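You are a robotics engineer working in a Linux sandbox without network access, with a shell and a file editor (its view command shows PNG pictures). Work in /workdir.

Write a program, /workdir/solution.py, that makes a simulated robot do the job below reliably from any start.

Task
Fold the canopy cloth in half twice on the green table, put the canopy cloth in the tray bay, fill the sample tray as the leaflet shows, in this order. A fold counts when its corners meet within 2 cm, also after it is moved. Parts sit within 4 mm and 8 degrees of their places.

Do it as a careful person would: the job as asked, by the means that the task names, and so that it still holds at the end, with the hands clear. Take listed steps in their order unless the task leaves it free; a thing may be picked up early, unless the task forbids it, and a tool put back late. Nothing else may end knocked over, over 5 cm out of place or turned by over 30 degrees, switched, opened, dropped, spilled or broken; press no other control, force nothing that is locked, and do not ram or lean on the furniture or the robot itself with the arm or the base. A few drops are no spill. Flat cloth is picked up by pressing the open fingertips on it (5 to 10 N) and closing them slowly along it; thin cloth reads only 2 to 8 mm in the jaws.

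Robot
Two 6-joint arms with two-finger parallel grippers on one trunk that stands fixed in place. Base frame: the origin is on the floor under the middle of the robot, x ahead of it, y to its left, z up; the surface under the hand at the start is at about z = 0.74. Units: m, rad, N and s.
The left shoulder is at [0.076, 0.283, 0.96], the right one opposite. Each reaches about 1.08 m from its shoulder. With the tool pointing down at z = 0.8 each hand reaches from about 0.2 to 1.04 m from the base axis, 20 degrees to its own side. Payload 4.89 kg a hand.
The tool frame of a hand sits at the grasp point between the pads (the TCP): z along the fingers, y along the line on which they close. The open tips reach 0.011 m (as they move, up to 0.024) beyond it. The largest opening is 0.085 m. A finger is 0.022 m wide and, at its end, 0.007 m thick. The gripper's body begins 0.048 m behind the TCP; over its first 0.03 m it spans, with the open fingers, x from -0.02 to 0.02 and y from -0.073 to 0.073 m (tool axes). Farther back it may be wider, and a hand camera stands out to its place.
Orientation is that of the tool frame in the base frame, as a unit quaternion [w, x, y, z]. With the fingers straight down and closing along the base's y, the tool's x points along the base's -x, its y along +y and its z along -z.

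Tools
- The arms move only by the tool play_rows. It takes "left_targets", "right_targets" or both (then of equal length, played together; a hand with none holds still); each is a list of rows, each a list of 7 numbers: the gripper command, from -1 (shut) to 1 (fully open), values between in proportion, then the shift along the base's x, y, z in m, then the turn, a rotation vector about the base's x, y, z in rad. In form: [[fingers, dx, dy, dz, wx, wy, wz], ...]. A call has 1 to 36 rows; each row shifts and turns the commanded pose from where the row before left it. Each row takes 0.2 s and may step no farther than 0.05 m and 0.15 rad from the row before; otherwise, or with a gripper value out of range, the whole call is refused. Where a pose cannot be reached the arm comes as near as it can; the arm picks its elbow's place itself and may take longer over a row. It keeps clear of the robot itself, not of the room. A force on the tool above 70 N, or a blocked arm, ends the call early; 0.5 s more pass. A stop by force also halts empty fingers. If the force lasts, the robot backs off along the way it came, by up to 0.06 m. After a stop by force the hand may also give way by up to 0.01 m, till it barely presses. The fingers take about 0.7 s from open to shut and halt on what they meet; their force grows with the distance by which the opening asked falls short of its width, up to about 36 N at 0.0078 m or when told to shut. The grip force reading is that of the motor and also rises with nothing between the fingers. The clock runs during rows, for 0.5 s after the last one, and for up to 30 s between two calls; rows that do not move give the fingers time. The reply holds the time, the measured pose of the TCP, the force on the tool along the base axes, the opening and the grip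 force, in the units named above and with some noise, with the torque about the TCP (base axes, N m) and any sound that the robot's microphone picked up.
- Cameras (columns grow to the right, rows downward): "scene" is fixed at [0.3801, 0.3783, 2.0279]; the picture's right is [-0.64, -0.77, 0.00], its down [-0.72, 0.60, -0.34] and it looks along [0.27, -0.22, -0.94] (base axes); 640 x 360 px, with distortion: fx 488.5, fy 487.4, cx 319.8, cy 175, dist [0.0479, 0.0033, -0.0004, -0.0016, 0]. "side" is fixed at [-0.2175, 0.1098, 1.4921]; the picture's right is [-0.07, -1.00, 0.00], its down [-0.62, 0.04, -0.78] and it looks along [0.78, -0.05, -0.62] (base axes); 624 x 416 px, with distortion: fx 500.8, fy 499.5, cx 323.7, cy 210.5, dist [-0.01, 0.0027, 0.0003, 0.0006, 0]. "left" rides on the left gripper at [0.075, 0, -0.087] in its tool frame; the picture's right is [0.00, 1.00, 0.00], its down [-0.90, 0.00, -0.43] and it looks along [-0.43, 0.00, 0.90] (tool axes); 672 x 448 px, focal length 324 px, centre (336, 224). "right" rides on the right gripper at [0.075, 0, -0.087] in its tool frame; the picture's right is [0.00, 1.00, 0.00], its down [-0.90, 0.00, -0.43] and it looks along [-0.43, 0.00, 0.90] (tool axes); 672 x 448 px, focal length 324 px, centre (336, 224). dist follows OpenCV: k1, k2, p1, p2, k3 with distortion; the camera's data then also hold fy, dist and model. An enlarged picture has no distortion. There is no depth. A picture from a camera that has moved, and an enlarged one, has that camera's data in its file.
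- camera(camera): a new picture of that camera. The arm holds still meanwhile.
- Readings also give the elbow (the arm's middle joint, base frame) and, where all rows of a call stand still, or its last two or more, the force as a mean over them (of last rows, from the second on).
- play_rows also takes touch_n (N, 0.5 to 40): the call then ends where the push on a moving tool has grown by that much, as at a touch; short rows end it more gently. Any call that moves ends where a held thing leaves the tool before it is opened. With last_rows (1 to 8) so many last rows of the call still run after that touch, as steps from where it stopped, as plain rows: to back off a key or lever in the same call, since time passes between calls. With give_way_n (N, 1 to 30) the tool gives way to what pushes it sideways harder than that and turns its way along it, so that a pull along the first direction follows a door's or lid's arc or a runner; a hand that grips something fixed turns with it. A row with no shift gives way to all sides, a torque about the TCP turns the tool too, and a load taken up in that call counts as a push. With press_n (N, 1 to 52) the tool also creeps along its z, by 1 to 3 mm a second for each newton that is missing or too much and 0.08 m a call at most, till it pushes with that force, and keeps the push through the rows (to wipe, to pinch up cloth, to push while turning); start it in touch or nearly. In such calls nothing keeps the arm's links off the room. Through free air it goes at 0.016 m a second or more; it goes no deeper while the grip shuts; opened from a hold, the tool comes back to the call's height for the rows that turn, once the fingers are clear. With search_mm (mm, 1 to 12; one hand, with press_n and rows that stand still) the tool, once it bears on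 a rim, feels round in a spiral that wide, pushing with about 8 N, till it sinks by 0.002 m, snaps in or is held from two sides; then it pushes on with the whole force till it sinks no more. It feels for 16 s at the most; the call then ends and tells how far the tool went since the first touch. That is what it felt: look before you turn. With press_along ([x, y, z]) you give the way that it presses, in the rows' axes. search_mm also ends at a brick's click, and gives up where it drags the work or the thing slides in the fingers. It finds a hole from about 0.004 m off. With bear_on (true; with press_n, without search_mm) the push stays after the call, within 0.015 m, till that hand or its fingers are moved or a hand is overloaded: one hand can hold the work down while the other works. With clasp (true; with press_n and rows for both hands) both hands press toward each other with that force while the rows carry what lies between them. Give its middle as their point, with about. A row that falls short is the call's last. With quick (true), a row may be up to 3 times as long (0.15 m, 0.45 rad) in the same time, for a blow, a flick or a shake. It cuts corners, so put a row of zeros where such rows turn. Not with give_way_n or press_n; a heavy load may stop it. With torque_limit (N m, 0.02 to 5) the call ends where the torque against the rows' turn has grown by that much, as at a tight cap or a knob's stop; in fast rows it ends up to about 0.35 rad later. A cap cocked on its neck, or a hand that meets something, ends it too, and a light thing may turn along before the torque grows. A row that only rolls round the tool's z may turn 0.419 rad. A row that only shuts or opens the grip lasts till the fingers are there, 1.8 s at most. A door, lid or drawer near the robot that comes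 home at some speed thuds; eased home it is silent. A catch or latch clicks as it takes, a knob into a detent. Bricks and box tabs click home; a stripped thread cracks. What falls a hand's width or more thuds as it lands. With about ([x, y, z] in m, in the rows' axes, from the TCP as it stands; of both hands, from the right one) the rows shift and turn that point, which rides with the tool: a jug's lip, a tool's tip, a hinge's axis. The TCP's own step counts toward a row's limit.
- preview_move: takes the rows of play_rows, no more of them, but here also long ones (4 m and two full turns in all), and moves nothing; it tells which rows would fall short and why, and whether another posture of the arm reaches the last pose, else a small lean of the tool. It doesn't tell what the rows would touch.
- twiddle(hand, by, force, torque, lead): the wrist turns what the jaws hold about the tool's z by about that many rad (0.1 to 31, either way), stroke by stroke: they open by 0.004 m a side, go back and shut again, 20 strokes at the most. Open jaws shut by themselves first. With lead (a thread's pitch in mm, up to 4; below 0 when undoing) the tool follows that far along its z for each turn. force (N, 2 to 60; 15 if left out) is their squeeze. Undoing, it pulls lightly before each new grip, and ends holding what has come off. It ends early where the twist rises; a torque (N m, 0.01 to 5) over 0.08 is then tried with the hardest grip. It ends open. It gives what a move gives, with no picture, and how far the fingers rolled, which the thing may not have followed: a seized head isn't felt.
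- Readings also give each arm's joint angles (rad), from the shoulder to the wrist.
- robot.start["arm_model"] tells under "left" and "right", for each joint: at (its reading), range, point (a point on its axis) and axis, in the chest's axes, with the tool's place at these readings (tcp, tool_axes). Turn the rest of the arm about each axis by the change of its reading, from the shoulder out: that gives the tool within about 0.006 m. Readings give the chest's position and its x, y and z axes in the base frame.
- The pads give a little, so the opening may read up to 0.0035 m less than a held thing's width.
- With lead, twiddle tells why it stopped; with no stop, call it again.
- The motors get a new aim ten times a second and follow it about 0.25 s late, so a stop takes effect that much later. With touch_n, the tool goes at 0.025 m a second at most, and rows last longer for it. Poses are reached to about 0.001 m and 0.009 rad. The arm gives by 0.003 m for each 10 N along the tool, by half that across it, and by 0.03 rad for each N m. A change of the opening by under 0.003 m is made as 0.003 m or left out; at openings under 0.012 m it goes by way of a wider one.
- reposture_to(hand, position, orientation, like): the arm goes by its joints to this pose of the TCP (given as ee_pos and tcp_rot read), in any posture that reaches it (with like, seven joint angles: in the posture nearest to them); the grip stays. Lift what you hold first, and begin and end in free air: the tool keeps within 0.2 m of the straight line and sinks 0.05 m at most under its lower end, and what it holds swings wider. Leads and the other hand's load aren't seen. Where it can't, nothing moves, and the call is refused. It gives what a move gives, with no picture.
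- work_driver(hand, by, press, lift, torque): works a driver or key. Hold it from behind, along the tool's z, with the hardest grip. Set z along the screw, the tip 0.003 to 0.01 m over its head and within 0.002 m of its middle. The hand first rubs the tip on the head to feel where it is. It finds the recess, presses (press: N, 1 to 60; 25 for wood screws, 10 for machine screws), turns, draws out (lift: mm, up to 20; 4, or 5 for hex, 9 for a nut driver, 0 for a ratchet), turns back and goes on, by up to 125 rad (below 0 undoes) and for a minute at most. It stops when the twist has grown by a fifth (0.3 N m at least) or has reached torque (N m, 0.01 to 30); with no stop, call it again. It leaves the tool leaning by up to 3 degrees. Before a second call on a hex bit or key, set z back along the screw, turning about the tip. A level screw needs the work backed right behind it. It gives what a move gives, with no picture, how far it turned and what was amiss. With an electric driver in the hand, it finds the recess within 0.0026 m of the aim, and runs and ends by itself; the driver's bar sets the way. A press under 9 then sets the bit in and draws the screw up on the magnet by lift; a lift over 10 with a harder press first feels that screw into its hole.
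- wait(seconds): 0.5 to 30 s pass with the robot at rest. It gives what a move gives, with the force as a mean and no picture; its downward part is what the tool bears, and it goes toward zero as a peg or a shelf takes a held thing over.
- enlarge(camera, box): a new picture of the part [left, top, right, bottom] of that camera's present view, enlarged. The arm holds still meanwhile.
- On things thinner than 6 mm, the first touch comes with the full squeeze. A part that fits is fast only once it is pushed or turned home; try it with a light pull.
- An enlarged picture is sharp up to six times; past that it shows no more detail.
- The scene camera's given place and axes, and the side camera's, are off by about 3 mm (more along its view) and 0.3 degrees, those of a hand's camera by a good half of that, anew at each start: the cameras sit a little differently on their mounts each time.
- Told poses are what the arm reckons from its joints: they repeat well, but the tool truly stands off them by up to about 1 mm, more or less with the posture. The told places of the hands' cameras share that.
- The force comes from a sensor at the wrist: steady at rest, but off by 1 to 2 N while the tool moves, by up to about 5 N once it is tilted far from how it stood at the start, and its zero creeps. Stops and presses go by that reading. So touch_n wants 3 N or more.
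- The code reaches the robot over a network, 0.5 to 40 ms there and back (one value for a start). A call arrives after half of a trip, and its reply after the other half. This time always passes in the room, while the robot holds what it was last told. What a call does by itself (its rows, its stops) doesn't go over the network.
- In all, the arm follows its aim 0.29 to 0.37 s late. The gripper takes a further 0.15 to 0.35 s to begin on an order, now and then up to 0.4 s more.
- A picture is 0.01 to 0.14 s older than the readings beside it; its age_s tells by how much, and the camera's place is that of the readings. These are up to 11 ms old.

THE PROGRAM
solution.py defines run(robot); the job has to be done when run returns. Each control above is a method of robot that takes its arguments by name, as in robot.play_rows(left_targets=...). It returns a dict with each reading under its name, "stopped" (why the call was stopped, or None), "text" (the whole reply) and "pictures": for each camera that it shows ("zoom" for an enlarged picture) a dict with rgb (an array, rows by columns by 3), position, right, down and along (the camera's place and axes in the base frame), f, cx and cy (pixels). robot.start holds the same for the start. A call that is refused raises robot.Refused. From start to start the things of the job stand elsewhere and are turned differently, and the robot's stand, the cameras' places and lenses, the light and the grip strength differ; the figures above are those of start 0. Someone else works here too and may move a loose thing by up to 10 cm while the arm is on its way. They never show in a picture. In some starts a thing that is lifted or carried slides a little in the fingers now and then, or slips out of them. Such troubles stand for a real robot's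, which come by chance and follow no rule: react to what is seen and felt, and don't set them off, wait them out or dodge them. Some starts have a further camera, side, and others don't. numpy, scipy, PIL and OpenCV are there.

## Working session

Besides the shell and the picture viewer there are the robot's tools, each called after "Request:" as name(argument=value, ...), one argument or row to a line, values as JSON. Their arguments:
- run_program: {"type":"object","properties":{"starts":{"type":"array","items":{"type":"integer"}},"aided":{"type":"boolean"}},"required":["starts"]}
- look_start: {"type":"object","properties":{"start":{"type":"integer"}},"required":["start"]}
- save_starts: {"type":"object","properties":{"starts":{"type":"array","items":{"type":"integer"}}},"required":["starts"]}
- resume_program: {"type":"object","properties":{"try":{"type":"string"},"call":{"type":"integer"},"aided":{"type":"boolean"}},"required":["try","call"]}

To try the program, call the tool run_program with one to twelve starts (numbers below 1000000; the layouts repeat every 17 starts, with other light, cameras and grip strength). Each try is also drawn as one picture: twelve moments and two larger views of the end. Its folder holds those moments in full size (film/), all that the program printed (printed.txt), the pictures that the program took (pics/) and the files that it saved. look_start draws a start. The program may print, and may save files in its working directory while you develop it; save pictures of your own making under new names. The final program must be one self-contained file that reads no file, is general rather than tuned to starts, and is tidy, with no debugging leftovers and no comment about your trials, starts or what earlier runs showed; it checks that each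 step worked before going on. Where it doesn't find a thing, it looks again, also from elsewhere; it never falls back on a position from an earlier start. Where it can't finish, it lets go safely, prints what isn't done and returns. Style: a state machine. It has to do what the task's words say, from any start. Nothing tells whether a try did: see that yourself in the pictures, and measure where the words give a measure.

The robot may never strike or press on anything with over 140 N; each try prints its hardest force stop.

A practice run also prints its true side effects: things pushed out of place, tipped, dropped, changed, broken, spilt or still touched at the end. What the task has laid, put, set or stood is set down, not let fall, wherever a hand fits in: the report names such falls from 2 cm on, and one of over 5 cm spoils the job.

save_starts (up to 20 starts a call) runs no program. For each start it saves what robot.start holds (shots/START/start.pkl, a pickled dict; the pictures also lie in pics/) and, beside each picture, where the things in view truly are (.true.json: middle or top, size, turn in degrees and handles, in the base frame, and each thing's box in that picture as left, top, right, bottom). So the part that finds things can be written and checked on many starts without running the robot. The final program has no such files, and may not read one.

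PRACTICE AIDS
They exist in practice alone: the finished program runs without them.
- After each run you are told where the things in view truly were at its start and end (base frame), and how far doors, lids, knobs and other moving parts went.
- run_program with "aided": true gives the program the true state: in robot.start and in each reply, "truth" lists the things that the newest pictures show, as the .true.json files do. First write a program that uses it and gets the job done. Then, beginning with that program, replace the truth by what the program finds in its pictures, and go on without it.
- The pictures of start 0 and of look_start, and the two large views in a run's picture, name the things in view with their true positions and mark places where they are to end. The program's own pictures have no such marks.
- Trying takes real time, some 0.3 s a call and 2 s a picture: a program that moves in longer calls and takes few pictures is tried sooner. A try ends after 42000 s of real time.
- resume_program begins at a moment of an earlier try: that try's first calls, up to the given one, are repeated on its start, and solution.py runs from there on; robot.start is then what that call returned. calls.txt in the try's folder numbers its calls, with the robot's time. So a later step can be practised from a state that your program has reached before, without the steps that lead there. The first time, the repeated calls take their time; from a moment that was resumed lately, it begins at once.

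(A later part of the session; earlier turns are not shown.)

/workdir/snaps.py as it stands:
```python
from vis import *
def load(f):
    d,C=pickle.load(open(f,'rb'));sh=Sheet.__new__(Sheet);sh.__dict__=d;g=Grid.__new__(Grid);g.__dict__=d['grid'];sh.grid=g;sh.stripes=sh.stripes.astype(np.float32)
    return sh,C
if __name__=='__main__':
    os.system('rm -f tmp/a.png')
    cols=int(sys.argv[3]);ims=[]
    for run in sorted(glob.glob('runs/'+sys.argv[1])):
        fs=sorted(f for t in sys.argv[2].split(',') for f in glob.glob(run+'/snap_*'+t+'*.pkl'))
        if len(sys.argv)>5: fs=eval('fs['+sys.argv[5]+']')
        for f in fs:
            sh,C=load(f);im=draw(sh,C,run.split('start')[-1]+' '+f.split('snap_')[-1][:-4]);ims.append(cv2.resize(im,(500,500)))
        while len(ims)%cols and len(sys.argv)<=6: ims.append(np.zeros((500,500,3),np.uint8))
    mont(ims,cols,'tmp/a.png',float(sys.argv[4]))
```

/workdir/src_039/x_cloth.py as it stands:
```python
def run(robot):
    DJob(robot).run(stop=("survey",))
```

```bash
cd /workdir && sed -n 330,700p src/d_cloth.py
```

```text
        """The pinch nearest to the tip that has both fingertips on the cloth, or None."""
        spots = Grid(tip.xy - 0.06, tip.xy + 0.06, 0.002).points()[..., :2].reshape(-1, 2)
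        turn = slant + wrap(heading(tip.inward) - heading([-OUTWARD[hand], -1.0]) - slant)
        options = []
        for lay_yaw in self._lay_yaws(hand):
            for skew in np.radians([0, -15, 15, -30, 30, -45, 45]):
                yaw = lay_yaw + turn + skew
                soles = turned([(u, side * (PINCH / 2 + v)) for u in (-0.006, 0.006) for v in (0.0015, 0.0055)
                                for side in (-1, 1)], yaw)
                good = spots[sheet.grid.read(sheet.depth, spots[:, None] + soles).min(1) >= 0.0035 + 0.004 * self.misses]
                roll = wrap(lay_yaw - self.rig.bearing(hand, at(self._lay_spot(hand, lay_yaw), 0))) + turn + skew
                if len(good) and abs(roll) < Rig.ROLL:
                    xy = good[np.linalg.norm(good - tip.xy, axis=1).argmin()]
                    cost = norm(xy - tip.xy) + 0.02 * abs(skew) * tip.likeness + 0.002 * abs(roll)
                    options.append((cost, xy, yaw, lay_yaw))
        for _, xy, yaw, lay_yaw in sorted(options, key=lambda option: option[0]):
            steady = np.sign((xy - tip.xy) @ left_of(toward(yaw)))
            pose = self.level(hand, xy, yaw, shift=steady * PINCH / 2)
            if pose and xy[1] > FRONT + 0.02:
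                return Pinch(pose, steady, lay_yaw)
        return None

    def _grips(self, sheet, a, b):
        slant = heading(b.xy - a.xy)
        if abs(slant) > 1.1:
            return None
        grips = {hand: self._grip(hand, sheet, tip, slant) for hand, tip in zip(HANDS, (a, b))}
        return grips if all(grips.values()) and self._gap(grips) > 0.015 else None

    def _gap(self, grips):
        """The least gap between the arms, from these pinches till the cloth hangs before the robot."""
        rig = self.rig
        shut = {hand: grip.shut() for hand, grip in grips.items()}
        ends = self._paths(grips, self._slack_span(shut), self.LIFT)
        ways = {hand: [rig.unwound(hand, pose) for pose in (self.hover(hand, shut[hand], 0.14), ends[hand][0])] for hand in grips}
        return min(rig.apart({hand: grip.pose for hand, grip in grips.items()}, PINCH), rig.apart(shut),
                   *(rig.apart({hand: a.blend(b, s) for hand, (a, b) in ways.items()}) for s in np.linspace(0, 1, 6)))

    @staticmethod
    def _slack_span(poses):
        tips = [pose.p + finger_length(0.0) * pose.axes[:, 2] for pose in poses.values()]
        return max(norm(tips[0] - tips[-1]) - 0.01, 0.145)

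    def _arrange(self, sheet, a, b):
        """Slides the cloth so that these tips lie where the hands can take them."""
        outline, edge = sheet.outline[::5] - sheet.middle, self.right_edge()

        def excess(turn):
            return turned(outline, turn)[:, 0].max() - turned(b.xy - sheet.middle, turn)[0]

        square = -heading(b.xy - a.xy)
        turn = min(square - np.radians([0, 15, 30]), key=lambda t: excess(t) + 0.03 * abs(t - square))
        ends = turned([a.xy - sheet.middle, b.xy - sheet.middle], turn)
        goal = np.array([edge - min(max(excess(turn) - 0.02, 0), 0.02) - ends[1, 0],
                         min(self.FAR_EDGE - ends[:, 1].max(), -0.1)])
        track = []
        for share in np.linspace(0, 1, 9)[1:]:
            xy = sheet.middle + min(2 * share, 1) * (goal - sheet.middle)
            if share < 1:
                xy -= np.maximum(xy + turned(outline, share * turn).max(0) - [edge + 0.02, 0.07], 0)
            track.append((xy, share * (turn + np.clip(0.3 * turn, -0.4, 0.4) * sheet.area / SIDE ** 2)))
        if not self.slide("left", sheet, 0.075, track):
            return False
        self.slid, self.slides = (sheet, turn), self.slides + 1
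        return True

    def _paths(self, grips, span, way):
        """The poses of the hands, span apart, along a way of (y from where they lay the cloth, z)."""
        rig = self.rig
        spots = {hand: self._lay_spot(hand, grip.lay_yaw) for hand, grip in grips.items()}
        if len(grips) > 1:
            spots["left"][0] = spots["right"][0] - span
        paths = {}
        for hand, grip in grips.items():
            end = self.level(hand, spots[hand] + [0.0, way[-1][0]], grip.lay_yaw, shift=-grip.steady * 0.056)
            leans = [end.lean if end and z < 0.038 else (0.0, 0.0) for _, z in way]
            paths[hand] = [rig.tipped(hand, at(spots[hand] + [0.0, y], z), grip.lay_yaw, lean) or rig.pose(hand)
                           for (y, z), lean in zip(way, leans)]
        return paths

    def _carry(self, grips, span, way, **options):
        """Takes the hands along such a way; gives those that still hold the cloth."""
        self.rig.insist(self._paths(grips, span, way), **options)
        return self.holding(grips)

    def _take(self, grips, tips):
        """Lifts the cloth by these tips, draws it taut and lays it out behind them."""
        rig = self.rig
        values = {hand: min(self._worth(tip), 1.0) for hand, tip in tips.items()}
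        self.approach(grips)
        if not self.pinch(grips):
            self.misses = (self.misses + 1) % 3
            self.taken = self.taken if self.misses else [tip.xy for tip in tips.values()]
            return np.mean([tip.xy for tip in tips.values()], 0) - [0.0, 0.08]
        span = self._slack_span({hand: rig.pose(hand) for hand in grips})
        self.rise(grips, 0.14)
        both = len(self._carry(grips, span, self.LIFT)) > 1
        if both:
            rig.go("left", *[self._paths(grips, wide, self.LIFT)["left"][-1] for wide in np.linspace(span, 0.38, 5)[1:]], touch_n=4)
            span = rig.tip("right")[0] - rig.tip("left")[0] - 0.003
        short = both * float(np.interp(span, [0.26, 0.32], [0.0, 0.06]))
        by_edge = both and min(values.values()) > 0.5 and span < 0.275
        if by_edge:
            way = [(-0.34, 0.31), (-0.335, 0.13), (-0.28, 0.06), (-0.15, 0.04)]
        else:
            way = [(-0.26, 0.29 - short), (-0.21, 0.22 - short), (-0.06 - short, 0.06)]
        held = self._carry(grips, span, way + [(0.008 - short, 0.036), (-short, 0.018)], speed=0.14)
        spots = {hand: rig.tip(hand)[:2] + [0.03 * OUTWARD[hand], 0.02] for hand in held}
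        self.unpinch(held, stroke=by_edge)
        self.leave(grips)
        self.slides, self.misses, self.laid = 0, 0, bool(held)
        self.known = [(xy, 0.9 * values[hand]) for hand, xy in spots.items()]
        self.taken = list(spots.values()) or [tip.xy for tip in tips.values()]
        return np.array([self.right_edge() - 0.15, -0.16])

    def fetch(self, sheet):
        """Takes the cloth by its middle from wherever it lies and lays it on the free table; gives that place."""
        rig, x = self.rig, self.right_edge() - 0.11
        spot = sheet.grid.place(np.unravel_index(sheet.depth.argmax(), sheet.depth.shape)[::-1])
        for hand in HANDS:
            poses = [rig.tipped(hand, p, rig.bearing(hand, p), opening=PINCH, most=0.6)
                     for p in (at(spot, -0.004), np.array([x, -0.22, 0.3]), np.array([x, -0.2, 0.17]), np.array([x, -0.08, 0.03]))]
            if all(poses) and rig.room(hand, poses[0].moved(0.03 * UP), PINCH) > 0.002:
                rig.make_way(hand, self.hover(hand, poses[0], 0.2), PINCH)
                rig.go(hand, poses[0].moved(0.07 * UP))
                rig.go(hand, poses[0], touch_n=4)
                grips = {hand: Pinch(poses[0])}
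                self.work_jaws(grips, PINCH, 0.0, 8)
                self.rise(grips, 0.3)
                rig.insist({hand: poses[1:]}, speed=0.14)
                self.unpinch(self.holding(grips))
                self.leave(grips)
                self.forget()
                return np.array([x, -0.15])
        return None


class Folder(ClothHands):
    """Folds the cloth in half by lifting it at its middle line with both hands and laying it down on one side."""

    INSET = 0.016
    YAWS = {"left": 0.0, "right": np.pi}

    def grips(self, sheet, share=0.5):
        """Pinches just inside the left and right edges, at this share of the way from the near edge, or None."""
        a, b, c, d = sheet.corners()
        spots = {"left": a + share * (d - a), "right": b + share * (c - b)}
        line = spots["right"] - spots["left"]
        poses = {hand: self.level(hand, xy - self.INSET * OUTWARD[hand] * unit(line), heading(line) + self.YAWS[hand])
                 for hand, xy in spots.items()}
        if abs(heading(line)) > 0.4 or not all(poses.values()):
            return None
        return {hand: Pinch(pose) for hand, pose in poses.items()}

    def in_place(self, sheet):
        """Whether the flat cloth lies within reach, clear of the tray and of the table's front."""
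        clear = self.tray.block().beside(sheet.outline).min() > 0.015 and sheet.outline[:, 1].min() > FRONT + 0.012
        return clear and abs(sheet.slant()) < 0.25 and bool(self.grips(sheet))

    def centre(self, sheet):
        goal = np.array([self.right_edge() - 0.005 - SIDE / 2, -0.165])
        return self.slide("left", sheet, 0.075, [(goal + sheet.middle - sheet.corners().mean(0), -sheet.slant())])

    def fold(self, sheet, share=0.5):
        """Turns this share of the cloth, from its near edge, under the rest; False if it was not lifted."""
        rig, grips = self.rig, self.grips(sheet, share)
        width = sheet.sides()[[0, 2]] @ [1 - share, share]
        right = self.right_edge() - self.INSET
        xs = {"left": right - width + 2 * self.INSET + 0.003, "right": right}
        paths = {hand: self._lay_poses(hand, x, 2 * share) for hand, x in xs.items()}
        if not grips or not all(paths.values()):
            return False
        self.approach(grips)
        for hand, grip in grips.items():
            view = rig.view(hand)
            if not sheet.unmoved(view):
                return False
            if share == 0.5:
                grip.pose = self._centred(grip.pose, sheet, view)
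        if not self.pinch(grips, together=True):
            return False
        rig.move({hand: [self.hover(hand, rig.pose(hand), share * SIDE + 0.015), path[0]] for hand, path in paths.items()}, speed=0.12)
        rig.move({hand: path[1:-1] for hand, path in paths.items()}, speed=0.09)
        rig.set_jaws({hand: 0.025 for hand in grips})
        rig.insist({hand: [path[-1], self.hover(hand, path[-1], 0.1)] for hand, path in paths.items()}, speed=0.12)
        return True

    def _lay_poses(self, hand, x, scale):
        """The hand's way along -y, tipping the ridge over as far as reach and room allow, or None."""
        rig, yaw = self.rig, self.YAWS[hand]
        way = [(-0.02, 0.15, 0.2), (-0.03, 0.137, 0.2), (-0.13, 0.117, 0.4), (-0.18, 0.092, 0.55), (-0.225, 0.05, 0.7),
               (-0.27, 0.008, 0.8), (-0.305, 0.04, 0.8)]
        for most in np.arange(0.8, 0.05, -0.05):
            poses = [rig.tipped(hand, [x, y, scale * z], yaw, (0.0, min(lean, most)), most=0.55 * scale) for y, z, lean in way]
            if all(pose and rig.room(hand, pose, 0.025) > 0.002 for pose in poses):
                return poses
        return None

    def _centred(self, pose, sheet, view):
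        """The pose shifted along its jaws onto the cloth's middle line, which runs just beside a stripe."""
        way, spot = left_of(toward(pose.yaw)), (pose.p + finger_length(PINCH) * pose.axes[:, 2])[:2]
        beside = np.sign(sheet.stripe_offset(sheet.corners().mean(0), way, 0.05)) * np.ptp(STRIPE_INSETS) / 2
        shift = Sheet(view, spot, 0.1, self.tray).stripe_offset(spot + beside * way, way)
        return pose.moved(at(np.clip(shift, -0.01, 0.01) * way, 0))


class Scooper(ClothHands):
    """Takes all layers of the folded cloth by an end that stands out over the table's front."""

    OVERHANG = 0.022
    GAP = 0.003
    TO_CORNER = 0.02
    FLAT = 1.3
    YAW = np.pi
    # The turned end comes down steeply, so that its free corners don't droop, and from their side, so that they trail.
    LANDING = [(0.086, 0.109, 0.2, 0.008), (0.051, 0.087, 0.2, 0.012), (0.028, 0.055, 0.25, 0.015),
               (0.012, 0.028, 0.35, 0.011), (0.003, 0.015, 0.6, 0.004), (-0.001, 0.011, 0.9, 0.0)]

    def __init__(self, rig, tray):
        super().__init__(rig, tray)
        self.x, self.front, self.depth = 0.0, FRONT, SIDE

    def choose_place(self, x, depth):
        """Measures the table's front at x, where folded cloth of this depth is to stand out over it."""
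        rig = self.rig
        for aside in (0.0, -0.15, 0.15):
            rig.make_way("left", rig.facing("left", [x + aside, -0.255, 0.0], 0.35, np.pi / 2), JAW_MAX)
            front = front_edge(rig.view("left"), x)
            if front:
                break
        self.x, self.front, self.depth = x, front or FRONT, depth

    def goal(self):
        return np.array([self.x, self.front - self.OVERHANG + self.depth / 2])

    def overhang(self, sheet):
        return self.depth - (sheet.corners()[2:, 1].mean() - self.front)

    def in_place(self, sheet):
        aside = sheet.corners()[:, 0].mean() - self.x
        return abs(self.overhang(sheet) - self.OVERHANG + 0.003) < 0.009 and abs(aside) < 0.025 and abs(sheet.slant()) < 0.06

    def swing(self, sheet, turn):
        """Slides the folded cloth to where it has room, turns it there till it is square to the table, and on to its place."""
        corners, goal = sheet.corners(), self.goal()
        middle = corners.mean(0)
        if sheet.outline[:, 1].min() < self.front:
            middle = corners[2:].mean(0) - self.depth / 2 * left_of(toward(sheet.slant()))
        turn -= sheet.slant()
        reach = np.linalg.norm(corners - sheet.middle, axis=1).max()
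        pivot = np.array([min(goal[0], self.right_edge() + 0.02 - reach), max(goal[1], FRONT + reach)])
        track = [(pivot, share * turn) for share in np.linspace(0, 1, 5)] if abs(turn) > 0.4 else []
        return self.slide("left", sheet, 0.075, track + [(goal + turned(sheet.middle - middle, turn), turn)])

    @staticmethod
    def _resting(tip, yaw, lean, opening):
        """The pose with the jaws one over the other and the lower fingertip at tip."""
        pose = Pose(tip, yaw, lean)
        lower = pose.axes[:, 1] * -np.sign(pose.axes[2, 1])
        return pose.moved(-finger_length(opening) * pose.axes[:, 2] - opening / 2 * lower)

    def _work_upper_jaw(self, hand, tip, yaw, lean, openings):
        """Takes the jaws through these openings while the lower fingertip stays at tip."""
        rig = self.rig
        steps = [rig.pose(hand).p] + [self._resting(tip, yaw, lean, opening).p for opening in openings]
        rig.jaws[hand] = openings[-1]
        rig.play({hand: [rig.row(hand, b - a, jaws=opening) for a, b, opening in zip(steps, steps[1:], openings)]
                  + [rig.row(hand)] * 2})

    def _scoop(self, hand, x, sheet):
        """Sweeps the drooping layers up with the lower finger and shuts the jaws; False if they hold nothing."""
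        rig, y = self.rig, self.front - self.GAP
        way = [(0.06, 0.1, 0.8), (0.065, 0.0, 1.15), (0.04, -0.04, self.FLAT), (0.0, -0.04, self.FLAT),
               (0.0, -0.022, self.FLAT), (0.007, -0.003, self.FLAT), (0.0, -0.003, self.FLAT)]
        poses = [self._resting([x, y - back, z], self.YAW, (0.0, lean), JAW_MAX) for back, z, lean in way]
        rig.make_way(hand, poses[0], JAW_MAX)
        if not sheet.unmoved(rig.view(hand), self.front + 0.02):
            return False
        rig.go(hand, *poses[1:3])
        rig.go(hand, poses[3], speed=0.08)
        rig.go(hand, *poses[4:], speed=0.03)
        self._work_upper_jaw(hand, [x, y - 0.001, -0.001], self.YAW, (0.0, self.FLAT), np.linspace(JAW_MAX, 0.0, 9)[1:])
        if rig.width(hand) > 0.001:
            return True
        rig.set_jaws({hand: JAW_MAX})
        rig.go(hand, *poses[1::-1])
        return False

    def _carry(self, hand, poses, speed):
        """Takes the held cloth through these poses; False, with the hand drawn off, if it has lost the cloth."""
        self.rig.go(hand, *poses, speed=speed)
        if self.holds(hand):
            return True
        self.leave([hand])
        return False

    def _let_go(self, hand):
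        """Opens the jaws a little and draws the lower finger out from under the cloth."""
        rig = self.rig
        pose = rig.pose(hand)
        self._work_upper_jaw(hand, rig.tip(hand), pose.yaw, pose.lean, [0.008, 0.016])
        out = rig.pose(hand).moved(at(-0.03 * unit(pose.lean), 0.0))
        rig.insist({hand: [self.hover(hand, out, height) for height in (0.022, 0.1)]}, speed=0.1)

    def fold_place(self):
        """The x at which the left hand reaches farthest over the table's front."""
        root = self.rig.frame.from_base(self.rig.arms["left"].root)
        return float(np.clip(root[0] + 0.255, -0.2, self.right_edge() - 0.075))

    def fold(self, sheet):
        """Turns the strip's near half over onto its far half; False if it was not lifted."""
        rig, hand, corners = self.rig, "left", sheet.corners()
        x, held = corners[:2, 0].mean() + 0.003, self.overhang(sheet) - self.GAP
        if not self._scoop(hand, x, sheet):
            return False
        to_corner, radius = corners[1, 0] - x + 0.005, self.depth / 2 - held
        end = Frame([corners[2, 0], self.front + 0.008 + self.depth / 2, 0.0], 0.0)

        def over(back, z, lean, aside=0.0):
            tip = end.to_base([aside - to_corner, -back, z])
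            return self._resting(tip, self.YAW + end.yaw, turned([0.0, lean], end.yaw), 0.0)

        def arc(degrees, slack):
            angle = np.radians(degrees)
            back, z = (radius - slack) * toward(angle) + [self.depth / 2, 0.0]
            return over(back, z, np.clip(np.pi / 2 - angle - 0.3 * (degrees < 60), -most, 0.85))

        most = next((lean for lean in np.arange(0.9, 0.3, -0.05) if rig.reaches(hand, over(held, 0.011, -lean - 0.04))), 0.3)
        if self._carry(hand, [arc(14, 0.0)], 0.08) and self._carry(hand, [arc(k, 0.004) for k in (25, 45, 70, 90)], 0.1):
            end = strip_end(rig.view(hand), end)
            landing = [over(held + back, z, -min(lean, most), aside) for back, z, lean, aside in self.LANDING]
            if self._carry(hand, landing[:3], 0.08) and self._carry(hand, landing[3:], 0.05):
                self._let_go(hand)
        return True

    def carrier(self):
        """The hand that reaches the bay with the least stretch."""
        return min(HANDS, key=lambda hand: self.rig.posture(hand, Pose(self.tray.place(BAY, 0.1), 0.0, (0.0, 0.5))).stretch)

    def _lay_poses(self, hand, x, near, length):
        """The way on which the hanging packet is laid with its held end at near, as flat as there is room for."""
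        rig, turn = self.rig, self.tray.frame.yaw
        for last in np.arange(0.9, 0.45, -0.05):
            way = [(0.115, length + 0.07, 0.5), (0.11, length + 0.005, 0.5), (0.04, 0.055, (0.5 + last) / 2), (0.0, 0.018, last)]
            poses = [rig.tipped(hand, self.tray.place([x, near + y], z), self.YAW + turn, turned([0.0, lean], turn))
                     for y, z, lean in way]
            if all(poses) and min(rig.room(hand, pose, 0.018, ["tray"]) for pose in poses) > 0.008:
                return poses
        return None

    def stow(self, sheet):
        """Lays the packet in the bay; False if it was not lifted."""
        rig, hand = self.rig, self.carrier()
        x, y = sheet.corners()[:, 0].mean() - self.TO_CORNER, self.front - self.GAP
        held = self.overhang(sheet) - self.GAP
        lift = [rig.tipped(hand, [x, y + on, z], self.YAW, (0.0, lean)) for on, z, lean in ((0.015, 0.05, 1.2), (0.08, 0.19, 0.5))]
        lay = self._lay_poses(hand, BAY[0] - self.TO_CORNER, BAY[1] - self.depth / 2 + held + 0.005, self.depth - held)
        if not lay or not all(lift) or not self._scoop(hand, x, sheet):
            return False
        if self._carry(hand, lift + lay[:1], 0.12) and self._carry(hand, lay[1:], 0.06):
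            self._let_go(hand)
        return True
```

```bash
cd /workdir && cat src/g_job.py src/dbg.py src/x_cloth.py
```

```text
# ---------------------------------------------------------------- the job

class Job:
    """The state machine: each state does one step, checks it and returns the next state."""

    OVERVIEW = (121, 0, 551, 287)

    def __init__(self, robot):
        self.rig = Rig(robot)
        self.tray = Tray()
        self.spreader = Spreader(self.rig, self.tray)
        self.smoother = Smoother(self.rig, self.tray)
        self.folder = Folder(self.rig, self.tray)
        self.scooper = Scooper(self.rig, self.tray)
        self.filler = Filler(self.rig, self.tray)
        self.part = self.move = None
        self.sheet = self.at_edge = None
        self.turn = 0.0
        self.cloth_place = np.array([-0.06, -0.13])
        self.remedies = (self.smoother.ease_out, self.smoother.stretch_out, self.smoother.ease_out, self.smoother.pat_out)
        self.corner, self.treated = 0, collections.Counter()
        self.tray_seen = True
        self.tries = collections.Counter()
        self.undone = []

    def run(self):
        state = self.find_work_place
        while state:
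            state = state()

    def spent(self, step, most):
        """Counts a try at this step; True once there have been too many."""
        self.tries[step] += 1
        return self.tries[step] > most

    def give_up(self, reason):
        self.undone.append(reason)
        return self.finish

    # -- the work place

    def find_work_place(self):
        rig = self.rig
        views = [View(rig.robot.start["pictures"]["scene"], rig.frame)]
        frame = find_table(views)
        if frame is None:
            rig.move({hand: [rig.pose(hand).moved(0.15 * UP)] for hand in HANDS})
            frame = find_table([rig.view(camera) for camera in rig.robot.start["pictures"]])
        if frame is None:
            self.undone.append("the green table was not found")
            return None
        rig.frame = frame
        rig.blocks["table"] = Block((0, 0), TABLE, 0.0)
        rig.blocks["parts"] = Block((0.475, 0.0), (0.26, 0.66), 0.08)
        rig.move({hand: [rig.pose(hand).moved(max(0.32 - rig.pose(hand).p[2], 0) * UP)] for hand in HANDS})
        return self.find_tray

    def find_tray(self):
        rig = self.rig
        for target in ((0.1, -0.08), (0.25, -0.12), (-0.1, -0.1)):
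            rig.make_way("left", rig.facing("left", at(target, 0), 0.62, np.pi / 2), JAW_MAX)
            error = table_error(rig.view("left"))
            if error:
                rig.frame = Frame(rig.frame.to_base(error.origin), rig.frame.yaw + error.yaw)
            view = rig.view("left")
            leaflet = Leaflet.search(view)
            if leaflet and self.tray.search(view):
                rig.blocks["leaflet"] = leaflet
                return self.calibrate
        return self.give_up("the sample tray and its leaflet were not found")

    def calibrate(self):
        """Finds how each hand's camera sits on its mount, from pictures of the sockets from several sides."""
        rig = self.rig
        for hand in HANDS:
            target, views = self.tray.place([0.0, -0.085], PLATE), []
            for turn, distance in ((-1.2, 0.42), (-1.2, 0.24), (0.0, 0.24), (1.2, 0.24)):
                rig.make_way(hand, rig.facing(hand, target, distance, rig.bearing(hand, target) + turn), JAW_MAX)
                views.append(rig.view(hand))
            rig.mounts[hand] = self.tray.calibrate(views)
        rig.blocks["tray"] = self.tray.block()
        return self.inspect_flat

    def see_tray(self, hand):
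        """Brings the tray's place up to date, from farther off if need be; False if it is not found."""
        rig = self.rig
        for distance in (0.35, 0.6):
            rig.make_way(hand, rig.facing(hand, self.tray.place([0.0, -0.06]), distance), JAW_MAX)
            view = rig.view(hand)
            if self.tray.follow(view, (0.008, 0.004, 0.002)) or self.tray.search(view):
                rig.blocks["tray"] = self.tray.block()
                return True
        return False

    # -- the cloth

    def see_cloth(self, distance=0.6, hand="left"):
        """Looks at the cloth from over it, from elsewhere if need be; False if it is not found."""
        rig = self.rig
        places = [self.cloth_place, (-0.05, -0.15), (0.2, -0.1), (-0.3, -0.1)]
        for _ in range(6):
            if not places:
                break
            place = places.pop(0)
            rig.make_way(hand, rig.facing(hand, at(place, 0), distance, np.pi / 2), JAW_MAX)
            self.sheet = Sheet(rig.view(hand, self.OVERVIEW), place, 0.28, self.tray)
            if self.sheet.found:
                self.cloth_place = self.sheet.middle
                if self.sheet.whole or norm(self.sheet.middle - place) < 0.01 and distance >= 0.6:
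                    return True
                places.insert(0, self.sheet.middle)
            distance = 0.6
        return self.sheet.found

    def inspect_flat(self):
        if not self.see_cloth():
            return self.give_up("the cloth was not found")
        sheet = self.sheet
        if not sheet.open or self.spreader.slid or sheet.flaws().max() > 0.04 and not self.spreader.stalled:
            return self.spread
        if not self.folder.in_place(sheet):
            return self.centre
        due = [(self.treated[k], k) for k, flaw in enumerate(sheet.flaws()) if flaw > 0.0065]
        if due and min(due)[0] < len(self.remedies):
            self.corner = min(due)[1]
            return self.smooth
        if sheet.flaws().max() > 0.0095 + 0.001 * self.tries["turn over"]:
            return self.turn_over
        if not sheet.measures(SIDE, SIDE, 0.02):
            return self.spread
        return self.square_up if abs(sheet.skew()) > 0.011 and self.treated["pulls"] < 2 else self.fold_once

    def spread(self):
        place = None if self.spent("spread", 45) else self.spreader.advance(self.sheet)
        if place is None:
            return self.give_up("the cloth could not be spread out")
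        self.treated.clear()
        self.cloth_place = place
        return self.inspect_flat

    def centre(self):
        self.treated["slides"] += 1
        if self.treated["slides"] > 5 or not self.folder.centre(self.sheet):
            return self.spread
        self.cloth_place = self.rig.tip("left")[:2]
        return self.inspect_flat

    def smooth(self):
        self.remedies[self.treated[self.corner]](self.sheet, self.corner)
        self.treated[self.corner] += 1
        return self.inspect_flat

    def square_up(self):
        self.smoother.square_up(self.sheet)
        self.treated["pulls"] += 1
        return self.inspect_flat

    def turn_over(self):
        """Brings what is tucked under to the top: the longer part is folded under, and its corners are spread next."""
        if self.spent("turn over", 8):
            return self.give_up("the cloth could not be laid flat")
        if not self.folder.fold(self.sheet, 0.64) or not self.see_cloth():
            return self.inspect_flat
        self.spreader.unfold(self.sheet)
        return self.spread

    def fold_once(self):
        if self.spent("fold", 8):
            return self.give_up("the cloth could not be folded")
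        self.treated.clear()
        if not self.folder.fold(self.sheet):
            return self.inspect_flat
        self.spreader.forget()
        self.cloth_place = np.array([self.folder.right_edge() - 0.14, -0.21])
        return self.inspect_strip

    def inspect_strip(self):
        if not self.see_cloth(0.45) or not self.sheet.measures(SIDE, SIDE / 2, 0.018):
            return self.inspect_flat
        self.scooper.choose_place(self.scooper.fold_place(), self.sheet.sides()[[0, 2]].mean())
        self.turn, self.at_edge = -np.pi / 2, self.fold_again
        return self.bring_to_edge

    def bring_to_edge(self):
        if self.spent("edge", 16) or not self.scooper.swing(self.sheet, self.turn):
            return self.give_up("the cloth could not be brought to the table's edge")
        self.cloth_place = self.scooper.goal()
        return self.inspect_edge

    def inspect_edge(self):
        if not self.see_cloth(0.2 + 1.07 * self.scooper.depth):
            return self.inspect_flat
        if norm(self.sheet.middle - self.scooper.goal()) < 0.04:
            self.turn = 0.0
        return self.at_edge if self.scooper.in_place(self.sheet) else self.bring_to_edge

    def fold_again(self):
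        if self.spent("fold", 8):
            return self.give_up("the cloth could not be folded a second time")
        if not self.scooper.fold(self.sheet):
            return self.inspect_edge
        self.cloth_place = np.array([self.scooper.x, -0.26])
        return self.inspect_packet

    def inspect_packet(self):
        if not self.see_cloth(0.35):
            return self.inspect_flat
        if self.sheet.measures(SIDE / 2, SIDE, 0.025):
            return self.inspect_edge
        if not self.sheet.measures(SIDE / 2, SIDE / 2, 0.03):
            return self.inspect_flat
        self.scooper.choose_place(0.0, self.sheet.sides()[[1, 3]].mean())
        self.turn, self.at_edge = np.pi, self.stow
        return self.bring_to_edge

    def stow(self):
        if self.spent("stow", 4):
            return self.give_up("the cloth could not be put in the bay")
        if not self.see_tray(self.scooper.carrier()):
            return self.give_up("the sample tray was not found again")
        if not self.scooper.stow(self.sheet):
            return self.inspect_edge
        self.cloth_place = self.tray.place(BAY)[:2]
        return self.inspect_bay

    def inspect_bay(self):
        if not self.see_cloth(0.35, self.scooper.carrier()) or not inside(self.tray.frame.from_base(at(self.sheet.middle, 0)), BAY_SIZE, BAY):
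            return self.inspect_flat
        self.smoother.pat_packet(self.scooper.carrier(), self.sheet)
        self.see_cloth(0.35, self.scooper.carrier())
        return self.survey

    # -- the parts

    def survey(self):
        """Finds the loose parts; after the first time it looks over the tray and the rest of the table too."""
        rig, filler, again = self.rig, self.filler, self.spent("survey", 1)
        rig.make_way("right", rig.pose("right"))
        views = filler.survey([(0.45, 0.14), (0.45, -0.08), (0.45, -0.29)])
        if again:
            views += filler.survey([(0.2, -0.25), (0.2, -0.05), (-0.03, -0.17)])
            any(filler.see_tray(view, afresh=True) for view in views[3:])
        find_parts(filler.parts, views, self.tray, [rig.blocks["leaflet"]])
        filler.note_places()
        return self.next_part

    def next_part(self):
        part = self.part = next((part for part in self.filler.parts if not part.seated), None)
        if part is None:
            return self.finish
        if self.spent(part.name, 10):
            return self.give_up(f"the {part.name} and the parts after it are not in the tray")
        if part.foot is None:
            return self.survey
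        return self.examine_part if part.doubtful else self.sight_part

    def lose_track(self):
        self.part.doubtful = True
        return self.survey

    def sight_part(self):
        filler, part = self.filler, self.part
        self.move = filler.planner.move(part)
        for _ in range(2):
            seen_from = self.move
            if seen_from is None or not filler.sight(part, seen_from.start):
                return self.lose_track
            if filler.crowded(part) and not self.spent(f"crowded {part.name}", 1):
                return self.survey
            self.move = filler.planner.move(part)
            if self.move and abs(wrap(self.move.start.yaw - seen_from.start.yaw)) < 0.3:
                break
        return self.pick_part

    def examine_part(self):
        filler, part, spot = self.filler, self.part, self.part.middle()
        if not filler.examine(part):
            part.not_at.append(spot)
            return self.lose_track
        part.doubtful = False
        if filler.is_home(part):
            return self.count_part
        self.move = filler.planner.move(part)
        return self.pick_part

    def pick_part(self):
        if self.move is None:
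            return self.lose_track
        if self.filler.pick(self.part, self.move.start):
            return self.carry_part
        return self.release_part

    def carry_part(self):
        if self.filler.carry(self.part, self.move):
            return self.seat_part if self.move.seats else self.set_part_down
        if self.filler.holds(self.move.end) and not self.spent(f"stopped {self.part.name}", 2):
            return self.carry_part
        return self.release_part

    def release_part(self):
        self.filler.release(self.move.start)
        return self.lose_track

    def set_part_down(self):
        self.part.doubtful = not self.part.upright()
        self.filler.lower(self.move)
        self.filler.let_go(self.move.end)
        self.part.take_pose(self.move.goal)
        return self.next_part if self.tray_seen else self.survey

    def seat_part(self):
        filler, part, move, before = self.filler, self.part, self.move, self.tray.frame
        part.foot = move.goal.foot + self.rig.pose("right").p - move.end.on(move.goal).p
        self.tray_seen = filler.see_tray(self.rig.view("right")) or self.spent(f"tray for {part.name}", 1)
        end = move.end._replace(yaw=move.end.yaw + wrap(self.tray.frame.yaw - before.yaw))
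        self.move = move._replace(end=end, goal=filler.planner.home(part))
        if self.tray_seen and filler.insert(self.move):
            filler.let_go(end)
            return self.check_seat
        aside = filler.holds(end) and filler.planner.aside(part, self.move)
        self.move = aside or self.move
        return self.carry_part if aside else self.release_part

    def check_seat(self):
        filler, part = self.filler, self.part
        part.take_pose(self.move.goal)
        shown = filler.sight(part, self.move.end)
        filler.see_tray(filler.wide)
        if shown and filler.is_home(part):
            return self.count_part
        part.doubtful = True
        return self.next_part

    def count_part(self):
        self.part.seated = True
        self.tray.open.discard(self.part.socket)
        self.filler.note_places()
        return self.next_part

    def finish(self):
        rig = self.rig
        rig.move({hand: [rig.rest(hand)] for hand in HANDS})
        for reason in self.undone:
            print("Not done:", reason)


def run(robot):
    Job(robot).run()

import pickle, os, traceback
np.set_printoptions(precision=3, suppress=True, linewidth=200)
def start_no():
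    try: return int(os.getcwd().split('start')[-1].split('_')[0].split('/')[0])
    except ValueError: return 0
PlainRig = Rig
class Rig(PlainRig):
    def __init__(s, robot):
        PlainRig.__init__(s, robot); s.T = {}; s.n = 0; s.log = []; s.notes = open('notes.txt', 'w')
        for t in robot.start.get('truth') or []: s.T[t['name']] = t
        for h in HANDS: s.jaws[h] = s.width(h)
    def note(s, *a):
        print(s.n, round(s.last['time']), *a, file=s.notes, flush=True)
    def view(s, camera, box=None):
        v = PlainRig.view(s, camera, box)
        d = dict(v.__dict__); d['rgb'] = cv2.imencode('.png', v.rgb)[1]; d['free'] = cv2.imencode('.png', v.free)[1]
        T = {k: {a: (s.frame.from_base(b) if a in ('centre', 'top', 'own_corners') else b) for a, b in t.items()} for k, t in s.T.items()}
        pickle.dump((d, T, s.frame.yaw, {h: (s.pose(h).p, s.pose(h).yaw, s.pose(h).lean, s.width(h)) for h in HANDS}), open('view_%03d_%s.pkl' % (s.n, camera), 'wb'))
        return v
    def call(s, c, **k):
        r = PlainRig.call(s, c, **k); s.n += 1
        for t in r.get('truth') or []: s.T[t['name']] = t
        if c == 'play_rows':
            s.note(' '.join('%s %s F%s w%.1f' % (h[0], (s.tip(h) * 1000).round(), s.force(h).round(), s.width(h) * 1000) for h in HANDS if h + '_targets' in k), [x for x in k if 'targets' not in x])
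            for l in r['text'].split('\n'):
                if not l.startswith(('time', 'left_', 'right_', 'chest', 'left joints', 'right joints')) and 'as much as was asked' not in l: s.note('  !', l[:200])
        return r
    def corners(s):
        return s.frame.from_base(s.T['canopy cloth']['own_corners']) if 'canopy cloth' in s.T else None
    def cloth(s):
        if 'canopy cloth' not in s.T: return ''
        c = s.T['canopy cloth']; C = s.corners(); D = np.sort(np.linalg.norm(C[:, None] - C, axis=-1)[np.triu_indices(4, 1)])
        return '%s top%d pairs%s' % ((C * 1000).round().astype(int).tolist(), (c['top_z'] - .74) * 1000, (D[[0, 1, 5]] * 1000).round().astype(int).tolist())
    def snap(s, sh, tag):
        s.note('SNAP', tag, s.cloth(), *(('area%.2f' % (sh.area / SIDE ** 2), 'sides', (sh.sides() * 1000).round(), 'flaws', (sh.flaws() * 1000).round() if sh.area > .84 * SIDE ** 2 else '') if sh.found else ()))
        pickle.dump((sh.__dict__ | {'grid': sh.grid.__dict__, 'stripes': sh.stripes.astype(np.float16), 'depth': None}, s.corners()), open('snap_%03d_%s.pkl' % (s.n, tag), 'wb'))
PlainFolder = Folder
class Folder(PlainFolder):
    def _centred(s, pose, sheet, view):
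        q = PlainFolder._centred(s, pose, sheet, view); s.rig.note('CENTRE', ((q.p - pose.p) * 1000).round(1), 'lean', q.lean, s.rig.cloth()); return q
    def pinch(s, grips, **k):
        ok = PlainFolder.pinch(s, grips, **k)
        for h in grips: s.rig.view(h)
        s.rig.note('PINCHED', s.rig.cloth()); return ok
    def _lay_poses(s, hand, x, scale):
        r = PlainFolder._lay_poses(s, hand, x, scale); s.rig.note('LAY', hand, r and r[3].lean); return r
class Smoother(Smoother):
    def _sweep(s, xy, way, first, last, lean, force):
        s.rig.note('SWEEP', 'brush' if lean else 'stretch', first); super()._sweep(xy, way, first, last, lean, force)
PlainScooper = Scooper
class Scooper(PlainScooper):
    def spied(s, method, *a):
        rig = s.rig; play = rig.play; rig.note('FRONT', s.front, s.depth, s.overhang(a[0]), a[0].slant())
        def spy(rows, **k):
            ok = play(rows, **k); h = list(rows)[0]
            if rig.jaws[h] < 0.03 and len(rows) == 1: rig.view(h); rig.note('   ', rig.cloth())
            return ok
        rig.play = spy
        try: return method(s, *a)
        finally: del rig.play
    def stow(s, *a): return s.spied(PlainScooper.stow, *a)
    def fold(s, *a): return s.spied(PlainScooper.fold, *a)
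PlainFiller = Filler
import time
class Planner(Planner):
    def move(s, part):
        t = time.process_time(); m = super().move(part)
        s.rig.note('PLAN', part.name, '%.1fs' % (time.process_time() - t), *((np.array(m.start), np.array(m.end[:2]), 'seat' if m.seats else m.goal.foot, 'tilt%d' % np.degrees(m.goal.tilt())) if m else ('NONE',))); return m
    def way(s, part, move):
        t = time.process_time(); w = super().way(part, move)
        s.rig.note('WAY', '%.1fs' % (time.process_time() - t), len(w), (np.array([p.p for p in w[::max(1, len(w) // 7)]]) * 1000).round().astype(int).tolist()); return w
class Filler(PlainFiller):
    def truth(s, part):
        t = s.rig.T.get(part.name.replace(' ', ' sample '))
        return (s.rig.frame.from_base(t['centre']), np.radians(t['yaw']) - s.rig.frame.yaw, t['tilt']) if t else (np.zeros(3), 0, 0)
    def err(s, part):
        c, yaw, tilt = s.truth(part)
        if part.foot is None: return 'none'
        return '%s%s%s' % (((part.placed([0, 0, part.kind.height / 2]) - c) * 1000).round(1), '' if part.turn is None else ' turn%d' % np.degrees(wrap(part.turn - yaw, part.kind.period)), ' tilt%d/%d' % (np.degrees(part.tilt()), tilt) if tilt or part.tilt() else '')
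    def note_places(s):
        c = s.rig.blocks.get('cloth'); PlainFiller.note_places(s)
        if c: s.rig.blocks['cloth'] = c
    def sight(s, part, grip):
        ok = PlainFiller.sight(s, part, grip); s.rig.note('SIGHT', part.name, ok, '%.2f' % s.score, s.err(part), (part.foot * 1000).round()); return ok
    def examine(s, part):
        ok = PlainFiller.examine(s, part); s.rig.note('EXAMINE', part.name, ok, '%.2f' % s.score, s.err(part), (part.foot * 1000).round(), part.axes[:, 2]); return ok
    def pick(s, part, grip):
        ok = PlainFiller.pick(s, part, grip); s.rig.note('PICK', part.name, ok, 'w%.1f' % (s.rig.width('right') * 1000)); return ok
    def see_tray(s, *a, **k):
        ok = PlainFiller.see_tray(s, *a, **k); t = s.rig.T.get('sample tray', {'centre': np.zeros(3)})
        s.rig.note('TRAY', ok, (s.tray.frame.origin * 1000).round(1), round(np.degrees(s.tray.frame.yaw), 2), 'true', (s.rig.frame.from_base(t['centre']) * 1000).round(1)); return ok
    def insert(s, move):
        part = [p for p in s.parts if p.name == move.goal.name][0]
        s.rig.note('HELD', part.name, s.err(part))
        ok = PlainFiller.insert(s, move); s.rig.note('INSERT', part.name, ok, ((s.rig.pose('right').p - move.end.on(move.goal).p) * 1000).round(1)); return ok
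plain_end = strip_end
def strip_end(view, frame):
    f = plain_end(view, frame); print('END', ((f.origin - frame.origin) * 1000).round(), (f.origin * 1000).round(), round(f.yaw, 2), file=open('end.txt', 'a')); return f
def run_no():
    try: return int(os.getcwd().split('/')[-1][:3])
    except ValueError: return 0
def resumed(robot):
    J = DJob(robot); rig = J.rig
    rig.call('camera', camera='scene'); t = rig.T['green table']; yaw = np.radians(t['yaw'])
    rig.frame = Frame(t['top'], wrap(yaw + np.pi * (np.array(t['top'][:2]) @ left_of(toward(yaw)) < 0)))
    J.tray.frame = Frame([0.225, -0.118, 0], 0)
    rig.blocks.update({'table': Block((0, 0), TABLE, 0.0), 'parts': Block((0.475, 0.0), (0.26, 0.66), 0.08), 'tray': J.tray.block()})
    t = rig.T.get('leaflet'); rig.blocks['leaflet'] = Leaflet(Frame(at(rig.frame.from_base(t['centre']) - [0, 0.0965, 0], 0), np.radians(t['yaw']) - rig.frame.yaw)) if t else Leaflet(Frame([0.12, 0.095, 0], 0))
    if rig.corners() is None: rig.view('left')
    J.cloth_place = rig.corners().mean(0)[:2]
    return J
LIMIT = 800
class DJob(Job):
    def see_cloth(s, *a):
        ok = Job.see_cloth(s, *a); s.rig.snap(s.sheet, s.before + '-' + s.now)
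        if ok: s.hist.append('%.2f' % (s.sheet.area / SIDE ** 2) + ('/' + ','.join('%d' % round(f * 1000) for f in s.sheet.flaws()) if s.sheet.area > .84 * SIDE ** 2 else ''))
        if s.now not in ('inspect_flat',) and s.rig.cloth(): s.hist.append(s.rig.cloth().split('pairs')[1].replace(' ', ''))
        return ok
    def run(s, state=None, stop=()):
        state = state or s.find_work_place; s.hist = []; s.now = ''
        try:
            while state and state.__name__ not in stop:
                s.before, s.now = s.now, state.__name__; s.rig.note('STATE', s.now, s.rig.mounts if s.before == 'calibrate' else '')
                if s.now not in ('inspect_flat', 'inspect_strip', 'inspect_edge', 'inspect_packet', 'inspect_bay', 'find_work_place', 'find_tray', 'calibrate', 'spread'): s.hist.append({'bring_to_edge': 'e ', 'smooth': 'ereo'[s.treated[s.corner] % 4] + str(s.corner), 'centre': 'c ', 'square_up': 'SQ%d' % (s.sheet.skew() * 1000 if s.now == 'square_up' else 0), 'turn_over': 'FLIP', 'sight_part': '.', 'pick_part': 'p', 'seat_part': 'S', 'set_part_down': 'A', 'next_part': '', 'carry_part': '', 'check_seat': '', 'count_part': '|', 'examine_part': 'E', 'release_part': '!', 'lose_track': '?'}.get(s.now, ' ' + s.now + ' '))
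                state = state()
                if state in (s.spread, s.turn_over) and s.rig.last['time'] > LIMIT: s.hist.append('TIMEOUT'); break
                if s.now == 'survey': s.rig.note('SURVEY', *[p.name + ' ' + s.filler.err(p) + ';' for p in s.filler.parts if not p.seated])
                if s.now == 'spread': s.hist.append('s' if s.spreader.slid else 'P%d' % len(s.spreader.known) if s.spreader.laid else 'miss')
        except Exception: print(traceback.format_exc()[-900:])
        print(' '.join(''.join(h if len(h) < 2 and h != 's' else ' ' + h + ' ' for h in s.hist).split()))
def run(robot):
    DJob(robot).run()
def run(robot):
    J = DJob(robot); J.run(stop=("survey",))
    if J.now == 'inspect_bay' and J.rig.last['time'] < 480: J.run(J.survey)
```

```bash
cd /workdir && cat rem.py t41.py gal.py; ls -t *.py | head -20; ls runs | tail -30; df -h . | tail -1
```

```text
from snaps import *
import re
# each remedy: flaw/true/z before > after, cloth shift
def ev(f):
    sh,C=load(f);sh.depth=cv2.distanceTransform(sh.mask.astype(np.uint8),cv2.DIST_L2,5)*.001;o=[]
    for k in range(4):
        p,w=sh.lacks(k)[0];c=C[np.linalg.norm(C[:,:2]-p-w,axis=1).argmin()];o.append((norm(w)*1000,norm(c[:2]-p-w)*1000,c[2]*1000,np.degrees(wrap(heading(w),np.pi/2))))
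    return o,C
R=[]
for run in sorted(glob.glob('runs/'+sys.argv[1])):
    fs=sorted(glob.glob(run+'/snap_*.pkl'));tags=re.findall(r' ([a-z])([0-3]) ',open(run+'/printed.txt').read())
    for (a,b),(t,k) in zip([(a,b) for a,b in zip(fs,fs[1:]) if 'smooth-' in b],tags):
        if t not in sys.argv[2]: continue
        (A,C),(B,D)=ev(a),ev(b);k=int(k)
        R.append('%s %s %s k%d %2d/%2d z%-2d a%3d > %2d/%2d z%-2d moved %2d'%(t,run[-3:],a.split('snap_')[1][:3],k,*A[k],*B[k][:3],norm((D-C).mean(0))*1000))
R.sort();h=(len(R)+1)//2
for a,b in zip(R[:h],R[h:]+['']): print(a,' | ',b)
from snaps import *
R=[]
for f in sorted(glob.glob('runs/%s/snap_*inspect_flat.pkl'%sys.argv[1])):
    sh,C=load(f)
    if not sh.found or sh.area<.84*.28**2: continue
    sh.depth=cv2.distanceTransform(sh.mask.astype(np.uint8),cv2.DIST_L2,5)*.001
    P,W=map(np.array,zip(*[sh.lacks(k)[0] for k in range(4)]));H=[sum(norm(w)>.009 for _,w in sh.lacks(k)[1:]) for k in range(4)];assert np.allclose(sh.flaws(),np.linalg.norm(W,axis=1));Q=P+W;J=[np.linalg.norm(C[:,:2]-q,axis=1).argmin() for q in Q]
    L=np.linalg.norm(np.roll(Q,-1,0)-Q,axis=1)*1000;LT=np.linalg.norm(np.roll(C[J],-1,0)-C[J],axis=1)*1000
    print(f[5:8],f[14:17],f.split('snap_')[1][:9],'%.2f'%(sh.area/.28**2),*['%2d/%2d z%-2d'%(norm(W[k])*1000,norm(C[J[k],:2]-Q[k])*1000,C[J[k],2]*1000) for k in range(4)],H,L.round().astype(int),LT.round().astype(int),'shear%d'%((norm(Q[0]-Q[2])-norm(Q[1]-Q[3]))*1000))
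from snaps import *
ims=[];lo,hi=float(sys.argv[2]),float(sys.argv[3])
for run in sorted(glob.glob('runs/'+sys.argv[1])):
    fs=sorted(glob.glob(run+'/snap_*.pkl'))
    for f,nx in zip(fs,fs[1:]+['']):
        if 'inspect_flat' not in f or 'smooth-' in nx or 'centre-' in nx: continue
        sh,C=load(f)
        if not sh.found or sh.area<.84*.28**2: continue
        sh.depth=cv2.distanceTransform(sh.mask.astype(np.uint8),cv2.DIST_L2,5)*.001
        for k in range(4):
            p,w=sh.lacks(k)[0];q=p+w;c=C[np.linalg.norm(C[:,:2]-q,axis=1).argmin()]
            if not lo<norm(w)*1000<hi: continue
            R=lambda v:turned(v,k*np.pi/2)
            g=Grid((-.012,-.012),(.052,.052),.0004);P=q+R(g.points()[...,:2]);u=sh.grid.cell(P).astype(np.float32)
            im=np.clip(cv2.remap(sh.rgb[...,::-1].copy(),u[...,0],u[...,1],cv2.INTER_CUBIC)*1.5,0,255).astype(np.uint8)
            cv2.circle(im,tuple(int(x) for x in g.cell(turned(c[:2]-q,-k*np.pi/2))),2,(0,0,255),-1);cv2.circle(im,(30,30),2,(0,0,0),-1)
            im=im[::-1].copy();d=norm(c[:2]-q)*1000
            cv2.putText(im,'%d/%d z%d'%(norm(w)*1000,d,c[2]*1000),(45,16),0,.5,(0,255,255),1);cv2.putText(im,f[14:17]+' '+f.split('snap_')[1][:3]+' k%d'%k,(45,155),0,.4,(0,0,0),1)
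            ims.append((np.hypot(d,c[2]*1000),im))
ims.sort(key=lambda x:x[0]);print(len(ims));mont([i for _,i in ims],10,'tmp/a.png',1)
solution.py
rem.py
pair.py
gal.py
f1.py
pk.py
fake2.py
t41.py
t42.py
flip.py
t40.py
curl.py
crn.py
hist.py
flat.py
t31.py
t32.py
t30.py
t29.py
t28.py
034_start215
035_start215
036_start215
037_start309
037_start311
037_start312
037_start313
037_start314
037_start315
037_start316
037_start317
037_start318
037_start319
037_start320
037_start322
038_start313
039_start408
039_start409
039_start410
039_start412
039_start413
039_start414
039_start417
039_start418
039_start420
039_start422
039_start423
039_start424
040_start424
041_start424
/dev/vda        252G  7.6G   74G  10% /
```

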